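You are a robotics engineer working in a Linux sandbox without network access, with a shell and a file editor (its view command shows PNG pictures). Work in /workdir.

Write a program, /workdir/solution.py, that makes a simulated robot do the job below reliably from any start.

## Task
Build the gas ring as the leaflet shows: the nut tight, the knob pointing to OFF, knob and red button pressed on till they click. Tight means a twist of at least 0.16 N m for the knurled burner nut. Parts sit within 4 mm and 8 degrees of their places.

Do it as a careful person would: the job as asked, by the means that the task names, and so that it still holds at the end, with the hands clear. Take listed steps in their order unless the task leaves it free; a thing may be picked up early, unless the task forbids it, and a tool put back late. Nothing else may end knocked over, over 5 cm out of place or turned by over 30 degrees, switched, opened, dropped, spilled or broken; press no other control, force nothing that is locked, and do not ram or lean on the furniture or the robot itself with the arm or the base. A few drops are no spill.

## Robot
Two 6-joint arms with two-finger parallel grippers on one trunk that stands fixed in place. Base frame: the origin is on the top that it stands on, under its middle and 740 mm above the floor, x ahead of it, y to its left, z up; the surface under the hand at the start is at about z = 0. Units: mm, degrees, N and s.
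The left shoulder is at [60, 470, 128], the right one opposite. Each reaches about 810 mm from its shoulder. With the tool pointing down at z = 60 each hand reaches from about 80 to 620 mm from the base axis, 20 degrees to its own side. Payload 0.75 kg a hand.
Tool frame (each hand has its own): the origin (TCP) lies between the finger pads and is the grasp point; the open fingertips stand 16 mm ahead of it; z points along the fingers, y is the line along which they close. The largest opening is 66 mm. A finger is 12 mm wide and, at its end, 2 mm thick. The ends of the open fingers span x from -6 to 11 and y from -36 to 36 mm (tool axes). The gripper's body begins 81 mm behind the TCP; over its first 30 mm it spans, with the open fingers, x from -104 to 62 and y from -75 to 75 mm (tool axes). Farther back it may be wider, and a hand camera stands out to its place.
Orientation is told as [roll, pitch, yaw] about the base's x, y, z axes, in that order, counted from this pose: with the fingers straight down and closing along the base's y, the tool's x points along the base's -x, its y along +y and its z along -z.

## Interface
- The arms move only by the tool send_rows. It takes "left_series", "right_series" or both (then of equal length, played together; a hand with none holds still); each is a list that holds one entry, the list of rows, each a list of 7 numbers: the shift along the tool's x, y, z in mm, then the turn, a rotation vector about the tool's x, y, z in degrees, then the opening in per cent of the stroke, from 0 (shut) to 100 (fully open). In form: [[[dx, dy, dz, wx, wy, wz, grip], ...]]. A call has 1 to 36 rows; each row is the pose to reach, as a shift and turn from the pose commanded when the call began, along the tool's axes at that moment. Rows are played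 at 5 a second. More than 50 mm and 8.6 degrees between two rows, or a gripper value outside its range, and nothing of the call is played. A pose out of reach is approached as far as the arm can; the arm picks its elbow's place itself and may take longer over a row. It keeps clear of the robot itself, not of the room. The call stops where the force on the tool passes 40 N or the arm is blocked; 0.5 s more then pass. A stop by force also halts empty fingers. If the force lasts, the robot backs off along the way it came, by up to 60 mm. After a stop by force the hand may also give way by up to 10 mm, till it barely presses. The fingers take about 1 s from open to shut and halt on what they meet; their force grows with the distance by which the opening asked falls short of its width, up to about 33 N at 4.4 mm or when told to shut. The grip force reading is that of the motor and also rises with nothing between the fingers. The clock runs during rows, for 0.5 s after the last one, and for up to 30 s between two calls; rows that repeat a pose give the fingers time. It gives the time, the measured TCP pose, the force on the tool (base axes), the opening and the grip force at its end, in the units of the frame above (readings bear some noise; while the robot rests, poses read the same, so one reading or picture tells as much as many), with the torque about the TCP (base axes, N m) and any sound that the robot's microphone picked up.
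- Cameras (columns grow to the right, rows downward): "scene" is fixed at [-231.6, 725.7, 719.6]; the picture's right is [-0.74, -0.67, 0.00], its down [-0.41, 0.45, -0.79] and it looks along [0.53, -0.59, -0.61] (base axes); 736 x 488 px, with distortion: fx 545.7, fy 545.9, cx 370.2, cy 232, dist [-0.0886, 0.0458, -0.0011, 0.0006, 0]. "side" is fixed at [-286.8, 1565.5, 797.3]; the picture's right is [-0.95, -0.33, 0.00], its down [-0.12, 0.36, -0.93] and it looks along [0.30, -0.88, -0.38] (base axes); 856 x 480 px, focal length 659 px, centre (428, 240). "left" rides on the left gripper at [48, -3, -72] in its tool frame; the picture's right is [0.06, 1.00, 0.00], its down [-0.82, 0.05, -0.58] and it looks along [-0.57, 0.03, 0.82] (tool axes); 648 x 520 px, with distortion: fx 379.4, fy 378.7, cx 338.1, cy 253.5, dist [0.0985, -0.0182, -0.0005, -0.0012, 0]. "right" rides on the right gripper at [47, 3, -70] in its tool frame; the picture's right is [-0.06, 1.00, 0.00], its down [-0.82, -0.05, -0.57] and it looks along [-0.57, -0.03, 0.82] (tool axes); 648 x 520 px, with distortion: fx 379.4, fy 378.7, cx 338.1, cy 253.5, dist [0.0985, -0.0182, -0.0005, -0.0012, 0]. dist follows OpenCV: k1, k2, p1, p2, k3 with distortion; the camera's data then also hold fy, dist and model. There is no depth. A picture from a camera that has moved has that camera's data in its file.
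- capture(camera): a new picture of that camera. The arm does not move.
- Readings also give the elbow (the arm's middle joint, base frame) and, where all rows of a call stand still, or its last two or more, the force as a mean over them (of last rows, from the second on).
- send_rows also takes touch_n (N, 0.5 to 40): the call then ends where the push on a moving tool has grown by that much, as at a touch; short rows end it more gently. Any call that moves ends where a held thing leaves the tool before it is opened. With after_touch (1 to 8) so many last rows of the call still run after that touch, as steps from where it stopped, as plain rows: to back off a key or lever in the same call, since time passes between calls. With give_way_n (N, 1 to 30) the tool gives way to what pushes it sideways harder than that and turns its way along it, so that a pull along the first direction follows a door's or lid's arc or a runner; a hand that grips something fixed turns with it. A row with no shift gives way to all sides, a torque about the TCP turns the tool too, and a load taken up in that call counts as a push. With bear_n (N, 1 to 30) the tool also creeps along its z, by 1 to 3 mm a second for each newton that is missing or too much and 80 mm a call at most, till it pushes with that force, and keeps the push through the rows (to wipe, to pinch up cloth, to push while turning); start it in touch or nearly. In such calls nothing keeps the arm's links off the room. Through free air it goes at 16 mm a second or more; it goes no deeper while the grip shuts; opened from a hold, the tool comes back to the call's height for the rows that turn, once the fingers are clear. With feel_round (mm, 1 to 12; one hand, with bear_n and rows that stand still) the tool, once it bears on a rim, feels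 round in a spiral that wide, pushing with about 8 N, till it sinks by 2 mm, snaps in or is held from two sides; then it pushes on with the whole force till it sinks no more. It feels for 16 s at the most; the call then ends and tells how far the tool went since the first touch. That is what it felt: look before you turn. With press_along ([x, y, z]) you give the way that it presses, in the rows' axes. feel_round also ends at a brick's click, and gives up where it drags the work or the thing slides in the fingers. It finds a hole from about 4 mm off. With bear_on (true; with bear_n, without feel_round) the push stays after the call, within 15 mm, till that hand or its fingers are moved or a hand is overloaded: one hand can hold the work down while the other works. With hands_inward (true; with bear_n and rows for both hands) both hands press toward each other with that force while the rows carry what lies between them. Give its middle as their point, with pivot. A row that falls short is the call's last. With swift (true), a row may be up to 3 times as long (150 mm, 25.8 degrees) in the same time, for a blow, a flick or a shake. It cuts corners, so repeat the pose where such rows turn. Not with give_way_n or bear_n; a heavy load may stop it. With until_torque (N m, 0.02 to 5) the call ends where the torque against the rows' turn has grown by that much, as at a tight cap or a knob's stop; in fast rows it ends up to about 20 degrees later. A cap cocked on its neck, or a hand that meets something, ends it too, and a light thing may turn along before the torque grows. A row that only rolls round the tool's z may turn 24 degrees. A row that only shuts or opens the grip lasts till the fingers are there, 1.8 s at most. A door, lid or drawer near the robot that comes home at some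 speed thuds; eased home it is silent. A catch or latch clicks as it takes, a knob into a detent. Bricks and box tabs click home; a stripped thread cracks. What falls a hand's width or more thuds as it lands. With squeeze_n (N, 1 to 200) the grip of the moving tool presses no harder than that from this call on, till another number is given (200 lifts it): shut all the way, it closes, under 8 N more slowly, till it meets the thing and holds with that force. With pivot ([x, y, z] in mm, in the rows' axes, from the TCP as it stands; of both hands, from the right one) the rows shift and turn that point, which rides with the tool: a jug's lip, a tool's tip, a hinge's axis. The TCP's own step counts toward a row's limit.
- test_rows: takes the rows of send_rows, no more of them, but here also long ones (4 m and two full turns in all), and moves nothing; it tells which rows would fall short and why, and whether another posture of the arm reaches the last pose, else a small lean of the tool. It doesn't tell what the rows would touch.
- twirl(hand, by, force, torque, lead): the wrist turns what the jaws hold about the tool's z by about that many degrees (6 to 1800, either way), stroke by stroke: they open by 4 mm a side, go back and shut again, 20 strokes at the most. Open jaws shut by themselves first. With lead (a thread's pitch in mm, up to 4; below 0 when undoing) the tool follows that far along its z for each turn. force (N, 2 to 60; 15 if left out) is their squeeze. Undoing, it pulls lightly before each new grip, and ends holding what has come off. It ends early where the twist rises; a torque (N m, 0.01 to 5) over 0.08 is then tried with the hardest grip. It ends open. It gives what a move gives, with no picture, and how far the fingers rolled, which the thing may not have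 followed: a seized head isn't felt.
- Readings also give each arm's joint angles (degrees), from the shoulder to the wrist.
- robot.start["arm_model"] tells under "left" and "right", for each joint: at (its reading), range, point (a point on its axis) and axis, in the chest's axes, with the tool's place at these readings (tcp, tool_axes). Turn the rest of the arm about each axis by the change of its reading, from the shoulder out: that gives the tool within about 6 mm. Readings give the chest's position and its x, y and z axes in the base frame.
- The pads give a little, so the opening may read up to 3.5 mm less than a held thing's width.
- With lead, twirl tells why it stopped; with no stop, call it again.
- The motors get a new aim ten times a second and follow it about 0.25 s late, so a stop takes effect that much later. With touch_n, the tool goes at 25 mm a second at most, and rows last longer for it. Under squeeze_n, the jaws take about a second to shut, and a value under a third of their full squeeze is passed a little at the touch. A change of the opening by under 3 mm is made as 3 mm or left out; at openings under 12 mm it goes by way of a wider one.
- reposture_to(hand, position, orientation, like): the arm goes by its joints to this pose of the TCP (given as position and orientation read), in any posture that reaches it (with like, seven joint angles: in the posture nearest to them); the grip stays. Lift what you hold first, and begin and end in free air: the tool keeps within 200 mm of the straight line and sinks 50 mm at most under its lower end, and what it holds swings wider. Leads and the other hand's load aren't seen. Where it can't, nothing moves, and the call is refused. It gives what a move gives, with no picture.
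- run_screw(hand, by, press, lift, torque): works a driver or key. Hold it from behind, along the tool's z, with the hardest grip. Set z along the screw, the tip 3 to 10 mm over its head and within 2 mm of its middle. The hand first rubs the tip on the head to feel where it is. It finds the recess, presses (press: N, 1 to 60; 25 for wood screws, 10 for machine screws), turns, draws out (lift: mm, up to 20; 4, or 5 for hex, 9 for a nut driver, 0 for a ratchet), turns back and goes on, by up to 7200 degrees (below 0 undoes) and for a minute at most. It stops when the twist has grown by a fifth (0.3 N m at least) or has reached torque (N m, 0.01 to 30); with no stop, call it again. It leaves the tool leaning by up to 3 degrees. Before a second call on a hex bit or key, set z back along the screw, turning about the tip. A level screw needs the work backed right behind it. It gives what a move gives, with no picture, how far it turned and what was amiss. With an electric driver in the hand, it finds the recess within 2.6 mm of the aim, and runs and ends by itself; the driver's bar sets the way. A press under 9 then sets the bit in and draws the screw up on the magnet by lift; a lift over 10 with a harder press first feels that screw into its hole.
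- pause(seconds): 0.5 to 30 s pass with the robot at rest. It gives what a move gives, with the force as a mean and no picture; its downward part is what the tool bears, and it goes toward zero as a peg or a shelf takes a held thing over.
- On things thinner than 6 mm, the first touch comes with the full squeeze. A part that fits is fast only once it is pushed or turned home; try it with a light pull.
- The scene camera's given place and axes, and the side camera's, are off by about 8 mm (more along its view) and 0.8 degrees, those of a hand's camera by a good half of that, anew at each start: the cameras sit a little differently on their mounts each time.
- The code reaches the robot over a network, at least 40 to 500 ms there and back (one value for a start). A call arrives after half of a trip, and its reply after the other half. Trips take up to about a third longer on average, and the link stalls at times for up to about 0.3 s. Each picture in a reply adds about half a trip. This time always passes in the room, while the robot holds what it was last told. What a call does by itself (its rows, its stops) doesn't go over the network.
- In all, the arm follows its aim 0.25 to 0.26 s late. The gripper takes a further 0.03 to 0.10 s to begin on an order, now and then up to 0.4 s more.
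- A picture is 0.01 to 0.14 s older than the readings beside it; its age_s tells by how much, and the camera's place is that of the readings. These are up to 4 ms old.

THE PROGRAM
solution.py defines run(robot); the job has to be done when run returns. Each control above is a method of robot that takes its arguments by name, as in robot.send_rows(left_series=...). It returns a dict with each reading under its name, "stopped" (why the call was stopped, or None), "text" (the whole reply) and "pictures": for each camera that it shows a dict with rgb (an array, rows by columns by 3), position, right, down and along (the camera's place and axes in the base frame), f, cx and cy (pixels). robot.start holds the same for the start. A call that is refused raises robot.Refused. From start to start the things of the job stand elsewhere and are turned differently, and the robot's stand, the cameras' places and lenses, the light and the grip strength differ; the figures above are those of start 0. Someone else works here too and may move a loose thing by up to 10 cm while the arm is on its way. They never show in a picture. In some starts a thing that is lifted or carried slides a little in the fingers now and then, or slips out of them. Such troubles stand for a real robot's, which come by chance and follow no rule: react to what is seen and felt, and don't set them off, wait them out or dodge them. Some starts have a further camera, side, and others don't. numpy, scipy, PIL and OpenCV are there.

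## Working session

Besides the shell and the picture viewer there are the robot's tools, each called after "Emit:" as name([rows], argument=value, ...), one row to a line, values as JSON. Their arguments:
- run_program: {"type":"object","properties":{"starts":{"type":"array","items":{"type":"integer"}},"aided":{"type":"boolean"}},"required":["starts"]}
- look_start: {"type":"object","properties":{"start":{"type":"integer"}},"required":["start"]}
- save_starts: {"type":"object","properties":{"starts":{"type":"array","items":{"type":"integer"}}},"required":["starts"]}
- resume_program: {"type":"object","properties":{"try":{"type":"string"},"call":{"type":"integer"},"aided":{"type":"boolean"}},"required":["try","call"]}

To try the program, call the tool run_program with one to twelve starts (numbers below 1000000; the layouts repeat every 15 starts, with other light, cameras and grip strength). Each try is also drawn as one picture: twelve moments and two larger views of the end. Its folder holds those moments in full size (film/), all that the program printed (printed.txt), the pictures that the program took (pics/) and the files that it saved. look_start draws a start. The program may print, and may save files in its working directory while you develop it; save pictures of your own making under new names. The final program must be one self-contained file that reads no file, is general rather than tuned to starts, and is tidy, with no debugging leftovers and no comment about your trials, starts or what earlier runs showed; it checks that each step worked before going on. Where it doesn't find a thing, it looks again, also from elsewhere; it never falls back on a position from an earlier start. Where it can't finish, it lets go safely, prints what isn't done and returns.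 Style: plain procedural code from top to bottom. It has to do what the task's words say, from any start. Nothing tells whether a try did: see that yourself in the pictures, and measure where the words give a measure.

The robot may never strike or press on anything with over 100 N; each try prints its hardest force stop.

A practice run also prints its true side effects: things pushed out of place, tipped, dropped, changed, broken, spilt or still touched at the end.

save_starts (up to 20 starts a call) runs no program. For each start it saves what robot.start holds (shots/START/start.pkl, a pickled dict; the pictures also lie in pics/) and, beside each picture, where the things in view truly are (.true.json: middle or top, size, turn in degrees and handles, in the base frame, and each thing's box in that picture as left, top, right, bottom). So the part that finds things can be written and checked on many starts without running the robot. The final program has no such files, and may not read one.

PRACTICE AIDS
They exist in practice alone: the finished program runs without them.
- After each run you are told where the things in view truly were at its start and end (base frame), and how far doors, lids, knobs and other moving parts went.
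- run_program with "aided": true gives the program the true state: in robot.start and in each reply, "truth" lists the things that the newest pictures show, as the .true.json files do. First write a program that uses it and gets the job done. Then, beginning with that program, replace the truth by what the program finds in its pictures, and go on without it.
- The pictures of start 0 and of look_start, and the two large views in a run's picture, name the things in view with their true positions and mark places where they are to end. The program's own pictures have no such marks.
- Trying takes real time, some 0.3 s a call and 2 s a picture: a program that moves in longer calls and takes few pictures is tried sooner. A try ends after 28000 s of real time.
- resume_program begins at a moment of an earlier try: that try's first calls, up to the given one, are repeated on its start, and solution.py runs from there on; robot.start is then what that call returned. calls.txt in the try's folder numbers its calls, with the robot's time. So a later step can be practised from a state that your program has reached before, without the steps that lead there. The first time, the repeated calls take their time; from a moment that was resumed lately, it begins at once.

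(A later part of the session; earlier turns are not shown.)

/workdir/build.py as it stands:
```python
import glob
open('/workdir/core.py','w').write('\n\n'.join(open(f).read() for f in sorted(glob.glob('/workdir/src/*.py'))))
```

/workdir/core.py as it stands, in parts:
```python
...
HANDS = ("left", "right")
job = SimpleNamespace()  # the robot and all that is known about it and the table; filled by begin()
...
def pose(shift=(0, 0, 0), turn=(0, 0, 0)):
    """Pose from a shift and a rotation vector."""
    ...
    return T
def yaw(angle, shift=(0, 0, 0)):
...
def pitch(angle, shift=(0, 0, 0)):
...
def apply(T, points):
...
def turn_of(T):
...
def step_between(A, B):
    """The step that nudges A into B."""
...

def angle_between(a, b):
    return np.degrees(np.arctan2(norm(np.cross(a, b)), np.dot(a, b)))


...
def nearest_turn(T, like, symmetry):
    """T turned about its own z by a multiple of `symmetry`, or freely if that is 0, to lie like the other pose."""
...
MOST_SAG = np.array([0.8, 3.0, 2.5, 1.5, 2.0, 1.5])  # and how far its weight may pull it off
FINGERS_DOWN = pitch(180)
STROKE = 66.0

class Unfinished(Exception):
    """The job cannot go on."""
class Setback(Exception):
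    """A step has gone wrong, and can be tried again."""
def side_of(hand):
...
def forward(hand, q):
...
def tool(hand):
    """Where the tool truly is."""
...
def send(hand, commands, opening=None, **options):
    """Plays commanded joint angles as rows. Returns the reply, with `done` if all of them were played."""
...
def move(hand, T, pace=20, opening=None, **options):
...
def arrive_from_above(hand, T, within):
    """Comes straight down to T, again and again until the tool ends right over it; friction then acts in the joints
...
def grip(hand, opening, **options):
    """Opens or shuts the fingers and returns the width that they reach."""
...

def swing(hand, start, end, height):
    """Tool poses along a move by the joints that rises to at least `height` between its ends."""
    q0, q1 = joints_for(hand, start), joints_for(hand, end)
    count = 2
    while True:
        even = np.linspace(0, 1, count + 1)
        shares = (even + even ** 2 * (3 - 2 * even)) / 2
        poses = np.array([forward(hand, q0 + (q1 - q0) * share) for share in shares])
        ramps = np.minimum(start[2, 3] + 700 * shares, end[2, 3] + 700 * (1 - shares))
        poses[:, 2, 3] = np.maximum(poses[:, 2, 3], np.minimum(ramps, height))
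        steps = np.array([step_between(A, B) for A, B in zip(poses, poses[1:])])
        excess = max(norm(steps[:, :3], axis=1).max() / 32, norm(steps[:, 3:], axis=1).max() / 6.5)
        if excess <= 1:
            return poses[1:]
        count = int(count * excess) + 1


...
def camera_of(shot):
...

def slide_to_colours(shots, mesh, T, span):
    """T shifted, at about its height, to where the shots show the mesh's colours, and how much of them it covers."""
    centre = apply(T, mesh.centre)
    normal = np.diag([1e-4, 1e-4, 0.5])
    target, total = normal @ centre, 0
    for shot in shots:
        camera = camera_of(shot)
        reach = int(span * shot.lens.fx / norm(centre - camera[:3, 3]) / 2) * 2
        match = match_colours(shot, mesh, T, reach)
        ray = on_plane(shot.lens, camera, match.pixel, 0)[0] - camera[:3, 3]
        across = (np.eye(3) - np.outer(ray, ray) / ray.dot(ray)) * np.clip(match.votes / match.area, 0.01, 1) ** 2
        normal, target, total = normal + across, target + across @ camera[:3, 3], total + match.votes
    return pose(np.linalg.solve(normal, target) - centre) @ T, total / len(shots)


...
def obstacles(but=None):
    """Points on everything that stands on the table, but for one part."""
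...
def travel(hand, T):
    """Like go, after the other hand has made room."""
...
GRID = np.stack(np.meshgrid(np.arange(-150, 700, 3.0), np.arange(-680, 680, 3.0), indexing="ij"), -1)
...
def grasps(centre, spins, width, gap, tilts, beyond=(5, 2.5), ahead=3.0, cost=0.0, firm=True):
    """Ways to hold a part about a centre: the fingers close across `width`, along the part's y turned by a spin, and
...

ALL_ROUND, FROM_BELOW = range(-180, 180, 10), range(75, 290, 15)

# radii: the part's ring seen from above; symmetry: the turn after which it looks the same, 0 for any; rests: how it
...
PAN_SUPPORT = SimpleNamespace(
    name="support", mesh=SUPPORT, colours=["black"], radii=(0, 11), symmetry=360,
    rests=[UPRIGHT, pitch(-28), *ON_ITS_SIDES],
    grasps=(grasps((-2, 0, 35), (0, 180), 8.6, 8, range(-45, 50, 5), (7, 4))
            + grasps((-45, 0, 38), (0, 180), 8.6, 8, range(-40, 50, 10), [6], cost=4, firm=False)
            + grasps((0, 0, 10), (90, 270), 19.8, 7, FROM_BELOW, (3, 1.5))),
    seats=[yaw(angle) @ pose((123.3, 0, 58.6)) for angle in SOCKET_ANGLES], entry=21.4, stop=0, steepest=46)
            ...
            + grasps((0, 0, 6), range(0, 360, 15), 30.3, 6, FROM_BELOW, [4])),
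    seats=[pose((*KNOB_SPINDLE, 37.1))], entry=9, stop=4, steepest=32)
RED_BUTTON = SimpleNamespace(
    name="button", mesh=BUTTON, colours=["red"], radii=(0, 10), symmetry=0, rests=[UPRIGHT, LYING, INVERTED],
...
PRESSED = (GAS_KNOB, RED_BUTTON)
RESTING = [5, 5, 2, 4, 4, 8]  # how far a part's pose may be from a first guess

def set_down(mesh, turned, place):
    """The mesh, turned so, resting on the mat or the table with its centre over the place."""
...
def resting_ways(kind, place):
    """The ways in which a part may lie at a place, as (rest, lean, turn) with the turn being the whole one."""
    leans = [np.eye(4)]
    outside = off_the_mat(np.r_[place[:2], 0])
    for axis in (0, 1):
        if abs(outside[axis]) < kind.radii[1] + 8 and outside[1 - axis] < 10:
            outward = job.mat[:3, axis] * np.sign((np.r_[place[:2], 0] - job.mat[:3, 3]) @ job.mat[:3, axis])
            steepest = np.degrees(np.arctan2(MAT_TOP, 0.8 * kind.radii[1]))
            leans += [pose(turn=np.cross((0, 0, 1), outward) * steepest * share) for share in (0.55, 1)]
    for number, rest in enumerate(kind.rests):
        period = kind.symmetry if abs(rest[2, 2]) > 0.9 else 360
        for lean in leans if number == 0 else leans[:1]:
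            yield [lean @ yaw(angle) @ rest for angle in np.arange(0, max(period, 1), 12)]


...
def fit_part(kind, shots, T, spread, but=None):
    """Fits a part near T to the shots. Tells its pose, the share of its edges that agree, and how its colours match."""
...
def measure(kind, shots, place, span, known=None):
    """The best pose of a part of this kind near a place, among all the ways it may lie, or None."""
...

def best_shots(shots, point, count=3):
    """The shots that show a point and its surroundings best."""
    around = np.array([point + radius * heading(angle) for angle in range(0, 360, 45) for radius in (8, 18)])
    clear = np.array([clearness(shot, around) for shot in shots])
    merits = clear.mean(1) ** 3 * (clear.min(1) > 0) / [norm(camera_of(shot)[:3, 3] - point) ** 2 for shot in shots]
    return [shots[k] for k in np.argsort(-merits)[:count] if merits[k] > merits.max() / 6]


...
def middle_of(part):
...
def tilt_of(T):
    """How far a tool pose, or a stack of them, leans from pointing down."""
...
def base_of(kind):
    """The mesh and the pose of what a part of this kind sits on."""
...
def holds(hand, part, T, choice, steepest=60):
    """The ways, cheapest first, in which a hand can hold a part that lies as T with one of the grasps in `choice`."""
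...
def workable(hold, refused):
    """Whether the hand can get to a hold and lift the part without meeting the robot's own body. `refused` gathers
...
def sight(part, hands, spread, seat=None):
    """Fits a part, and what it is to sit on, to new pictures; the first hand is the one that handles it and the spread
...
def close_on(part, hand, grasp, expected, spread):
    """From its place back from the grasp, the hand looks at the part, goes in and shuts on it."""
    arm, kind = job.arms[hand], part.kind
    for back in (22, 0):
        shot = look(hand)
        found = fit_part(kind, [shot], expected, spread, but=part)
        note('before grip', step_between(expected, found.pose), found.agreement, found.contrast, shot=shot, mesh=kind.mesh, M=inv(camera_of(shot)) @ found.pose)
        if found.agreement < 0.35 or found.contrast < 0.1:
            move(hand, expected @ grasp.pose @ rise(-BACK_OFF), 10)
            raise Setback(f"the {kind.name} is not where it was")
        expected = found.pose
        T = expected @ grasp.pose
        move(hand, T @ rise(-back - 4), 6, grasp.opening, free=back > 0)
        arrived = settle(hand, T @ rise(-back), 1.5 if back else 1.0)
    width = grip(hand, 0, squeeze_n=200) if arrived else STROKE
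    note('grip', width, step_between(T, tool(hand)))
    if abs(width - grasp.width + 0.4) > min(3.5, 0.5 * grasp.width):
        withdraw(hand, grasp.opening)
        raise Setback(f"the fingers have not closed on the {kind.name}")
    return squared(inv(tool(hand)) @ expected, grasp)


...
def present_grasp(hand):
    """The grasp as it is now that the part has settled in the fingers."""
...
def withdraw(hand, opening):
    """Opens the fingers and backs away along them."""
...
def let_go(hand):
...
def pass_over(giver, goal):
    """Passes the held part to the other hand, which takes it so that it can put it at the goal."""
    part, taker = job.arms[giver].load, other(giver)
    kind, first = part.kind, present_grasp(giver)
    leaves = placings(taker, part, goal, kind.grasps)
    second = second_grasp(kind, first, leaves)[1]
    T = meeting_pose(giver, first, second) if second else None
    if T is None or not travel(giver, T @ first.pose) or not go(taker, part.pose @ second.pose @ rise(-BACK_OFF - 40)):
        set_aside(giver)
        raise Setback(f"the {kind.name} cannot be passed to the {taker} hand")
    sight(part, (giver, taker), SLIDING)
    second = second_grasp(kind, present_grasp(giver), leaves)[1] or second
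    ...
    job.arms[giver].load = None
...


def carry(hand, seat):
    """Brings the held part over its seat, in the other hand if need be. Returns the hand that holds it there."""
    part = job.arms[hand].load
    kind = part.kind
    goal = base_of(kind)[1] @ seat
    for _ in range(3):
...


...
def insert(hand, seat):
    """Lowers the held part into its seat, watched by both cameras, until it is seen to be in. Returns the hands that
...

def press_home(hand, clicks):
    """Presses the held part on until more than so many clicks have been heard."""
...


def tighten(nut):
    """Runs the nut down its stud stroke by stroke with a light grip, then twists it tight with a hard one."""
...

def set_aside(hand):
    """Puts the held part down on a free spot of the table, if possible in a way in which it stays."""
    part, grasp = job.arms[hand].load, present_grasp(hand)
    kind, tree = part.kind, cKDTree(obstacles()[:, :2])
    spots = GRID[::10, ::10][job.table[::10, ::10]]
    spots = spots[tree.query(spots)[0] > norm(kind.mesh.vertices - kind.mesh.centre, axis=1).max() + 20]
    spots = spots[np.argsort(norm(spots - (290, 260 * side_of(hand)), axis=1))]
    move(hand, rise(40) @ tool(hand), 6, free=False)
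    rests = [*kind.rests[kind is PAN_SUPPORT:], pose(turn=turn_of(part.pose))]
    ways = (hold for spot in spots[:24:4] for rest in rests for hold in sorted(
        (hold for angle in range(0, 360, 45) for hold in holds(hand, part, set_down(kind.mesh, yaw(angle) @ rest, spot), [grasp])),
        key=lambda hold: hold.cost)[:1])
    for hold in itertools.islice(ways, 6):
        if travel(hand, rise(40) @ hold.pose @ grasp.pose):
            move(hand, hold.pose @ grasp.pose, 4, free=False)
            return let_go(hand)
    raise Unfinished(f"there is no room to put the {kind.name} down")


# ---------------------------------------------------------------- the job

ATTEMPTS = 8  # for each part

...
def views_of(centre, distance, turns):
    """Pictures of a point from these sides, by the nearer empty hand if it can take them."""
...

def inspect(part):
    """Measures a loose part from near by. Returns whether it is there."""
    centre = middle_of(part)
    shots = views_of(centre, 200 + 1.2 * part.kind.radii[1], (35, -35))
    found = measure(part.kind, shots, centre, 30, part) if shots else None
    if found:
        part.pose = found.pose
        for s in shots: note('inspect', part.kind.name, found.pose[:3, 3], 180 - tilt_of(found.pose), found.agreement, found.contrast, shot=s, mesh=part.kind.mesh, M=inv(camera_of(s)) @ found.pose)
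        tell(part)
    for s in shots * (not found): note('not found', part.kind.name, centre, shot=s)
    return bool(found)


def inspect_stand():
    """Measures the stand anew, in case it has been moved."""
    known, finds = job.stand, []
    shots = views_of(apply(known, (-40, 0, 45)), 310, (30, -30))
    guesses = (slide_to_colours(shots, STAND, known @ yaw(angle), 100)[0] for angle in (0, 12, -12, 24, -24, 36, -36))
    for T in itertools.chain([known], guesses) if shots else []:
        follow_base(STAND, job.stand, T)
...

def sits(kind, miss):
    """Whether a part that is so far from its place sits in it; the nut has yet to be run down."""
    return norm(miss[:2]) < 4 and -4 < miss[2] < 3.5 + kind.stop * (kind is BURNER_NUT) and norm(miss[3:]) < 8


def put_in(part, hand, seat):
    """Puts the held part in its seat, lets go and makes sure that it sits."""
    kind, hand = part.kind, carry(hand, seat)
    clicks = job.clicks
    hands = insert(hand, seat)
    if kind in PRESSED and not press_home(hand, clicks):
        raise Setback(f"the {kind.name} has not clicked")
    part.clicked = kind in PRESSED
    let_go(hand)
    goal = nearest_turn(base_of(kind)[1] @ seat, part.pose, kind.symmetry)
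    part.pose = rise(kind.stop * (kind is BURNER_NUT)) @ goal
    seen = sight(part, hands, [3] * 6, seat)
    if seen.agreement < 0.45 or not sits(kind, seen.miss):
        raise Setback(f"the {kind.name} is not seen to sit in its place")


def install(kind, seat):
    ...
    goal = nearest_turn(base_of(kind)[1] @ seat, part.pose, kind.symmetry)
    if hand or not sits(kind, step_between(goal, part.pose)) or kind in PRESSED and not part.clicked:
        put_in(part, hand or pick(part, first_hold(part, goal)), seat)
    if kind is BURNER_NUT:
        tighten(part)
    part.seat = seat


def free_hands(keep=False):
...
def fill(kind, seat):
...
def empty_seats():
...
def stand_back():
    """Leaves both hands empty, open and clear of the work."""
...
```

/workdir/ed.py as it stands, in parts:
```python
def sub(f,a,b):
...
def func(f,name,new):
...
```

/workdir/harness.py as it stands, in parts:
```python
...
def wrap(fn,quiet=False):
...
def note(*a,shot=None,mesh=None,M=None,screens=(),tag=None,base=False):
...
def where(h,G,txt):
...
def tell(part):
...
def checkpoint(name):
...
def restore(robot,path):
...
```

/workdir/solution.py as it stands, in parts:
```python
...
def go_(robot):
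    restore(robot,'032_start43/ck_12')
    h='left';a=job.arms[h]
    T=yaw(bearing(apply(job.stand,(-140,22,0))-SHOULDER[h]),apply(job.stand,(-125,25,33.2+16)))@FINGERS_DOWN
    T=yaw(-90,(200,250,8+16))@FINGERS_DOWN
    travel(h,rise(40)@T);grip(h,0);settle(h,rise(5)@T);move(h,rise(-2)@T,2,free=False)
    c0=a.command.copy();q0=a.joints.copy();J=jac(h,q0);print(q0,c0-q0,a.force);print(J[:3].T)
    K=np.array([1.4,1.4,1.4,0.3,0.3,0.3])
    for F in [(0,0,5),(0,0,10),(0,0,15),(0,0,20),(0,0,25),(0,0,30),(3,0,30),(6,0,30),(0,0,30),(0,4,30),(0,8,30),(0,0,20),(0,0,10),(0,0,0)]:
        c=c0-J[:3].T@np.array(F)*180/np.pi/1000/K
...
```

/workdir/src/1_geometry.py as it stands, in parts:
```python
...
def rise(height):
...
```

Emit:
resume_program(try="032_start43", call=793, aided=true)

```text
start 43: the program ran to its end; ended at 1273 s after 18 calls; force stops 1, the hardest at 44 N; side effects: none; picture: runs/033_start43/film.png
truly, at the start (base frame, mm): gas ring stand middle [253.0, 36.0, 48.0], turned -93.0 degrees; steel drip ring middle [342.0, 285.0, 21.0], turned -90.0 degrees; burner cross middle [191.0, -177.0, 18.0], turned 145.0 degrees; burner head middle [146.0, -292.0, 17.0], turned -131.0 degrees; burner head middle [459.0, -405.0, 17.0], turned 44.0 degrees; burner head middle [228.0, -401.0, 17.0], turned 60.0 degrees; burner head middle [297.0, -185.0, 25.0], turned -141.0 degrees; pan support middle [388.0, -160.0, 28.0], turned 0.0 degrees; pan support middle [388.0, -218.0, 29.0], turned 0.0 degrees; pan support middle [388.0, -276.0, 29.0], turned 0.0 degrees; pan support middle [388.0, -334.0, 29.0], turned 0.0 degrees; knurled burner nut middle [187.0, 219.0, 16.0], turned 3.0 degrees; gas knob middle [188.0, 397.0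, 21.0], turned -6.0 degrees; igniter button middle [191.0, 263.0, 18.0], turned 172.0 degrees; green parts board middle [307.0, 20.0, 14.0], turned -90.0 degrees; gas ring leaflet middle [575.0, -6.0, 133.0], turned -89.0 degrees
truly, at the end (base frame, mm): gas ring stand middle [253.0, 36.0, 48.0], turned -93.0 degrees; steel drip ring middle [281.0, 34.0, 70.0], turned -168.0 degrees; burner cross middle [280.0, 35.0, 54.0], turned -2.0 degrees; burner head middle [282.0, 73.0, 69.0], turned 121.0 degrees; burner head middle [318.0, 34.0, 69.0], turned -60.0 degrees; burner head middle [242.0, 37.0, 69.0], turned -77.0 degrees; burner head middle [279.0, -3.0, 69.0], turned -53.0 degrees; pan support middle [346.0, 95.0, 86.0], turned 42.0 degrees; pan support middle [215.0, -26.0, 86.0], turned -138.0 degrees; pan support middle [220.0, 101.0, 86.0], turned 132.0 degrees; pan support middle [341.0, -31.0, 86.0], turned -48.0 degrees; knurled burner nut middle [280.0, 35.0, 72.0], turned 171.0 degrees; gas knob middle [138.0, 41.0, 58.0], turned -93.0 degrees; igniter button middle [185.0, 272.0, 18.0], turned 142.0 degrees; green parts board middle [307.0, 20.0, 14.0], turned -90.0 degrees; gas ring leaflet middle [575.0, -6.0, 133.0], turned -89.0 degrees
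[5] renewed left [-0.1 -1.8 -1.3 -0.3 1.5 0. ] 1252.30
[-57.18  -3.21 136.76   0.39  46.15  32.75] [-0.19  0.84  0.17  0.05 -1.26 -0.06] [-5.1  6.4 20.3]
[[ 3.83  2.49  0.  ]
 [-0.98  1.52 -4.57]
 [-3.84  5.96 -3.81]
 [ 2.12  1.35  0.01]
 [-1.88  2.94 -0.02]
 [ 0.    0.    0.  ]]
   [18 send_rows] stopped in row 3 (left hand): the force on the tool passed its limit at 44 N (the readings are from after the stop)
(0, 0, 5) [-2.2  0.   4.5] dq [-0.16  1.9   0.82  0.19 -1.08 -0.02] tau [-0.49 -1.12 -0.56 -0.23  0.17  0.01] moved [-0.5 -0.2  0.1 -0.2  0.   0.1]
cpu 0 calls 18 shots 0
```

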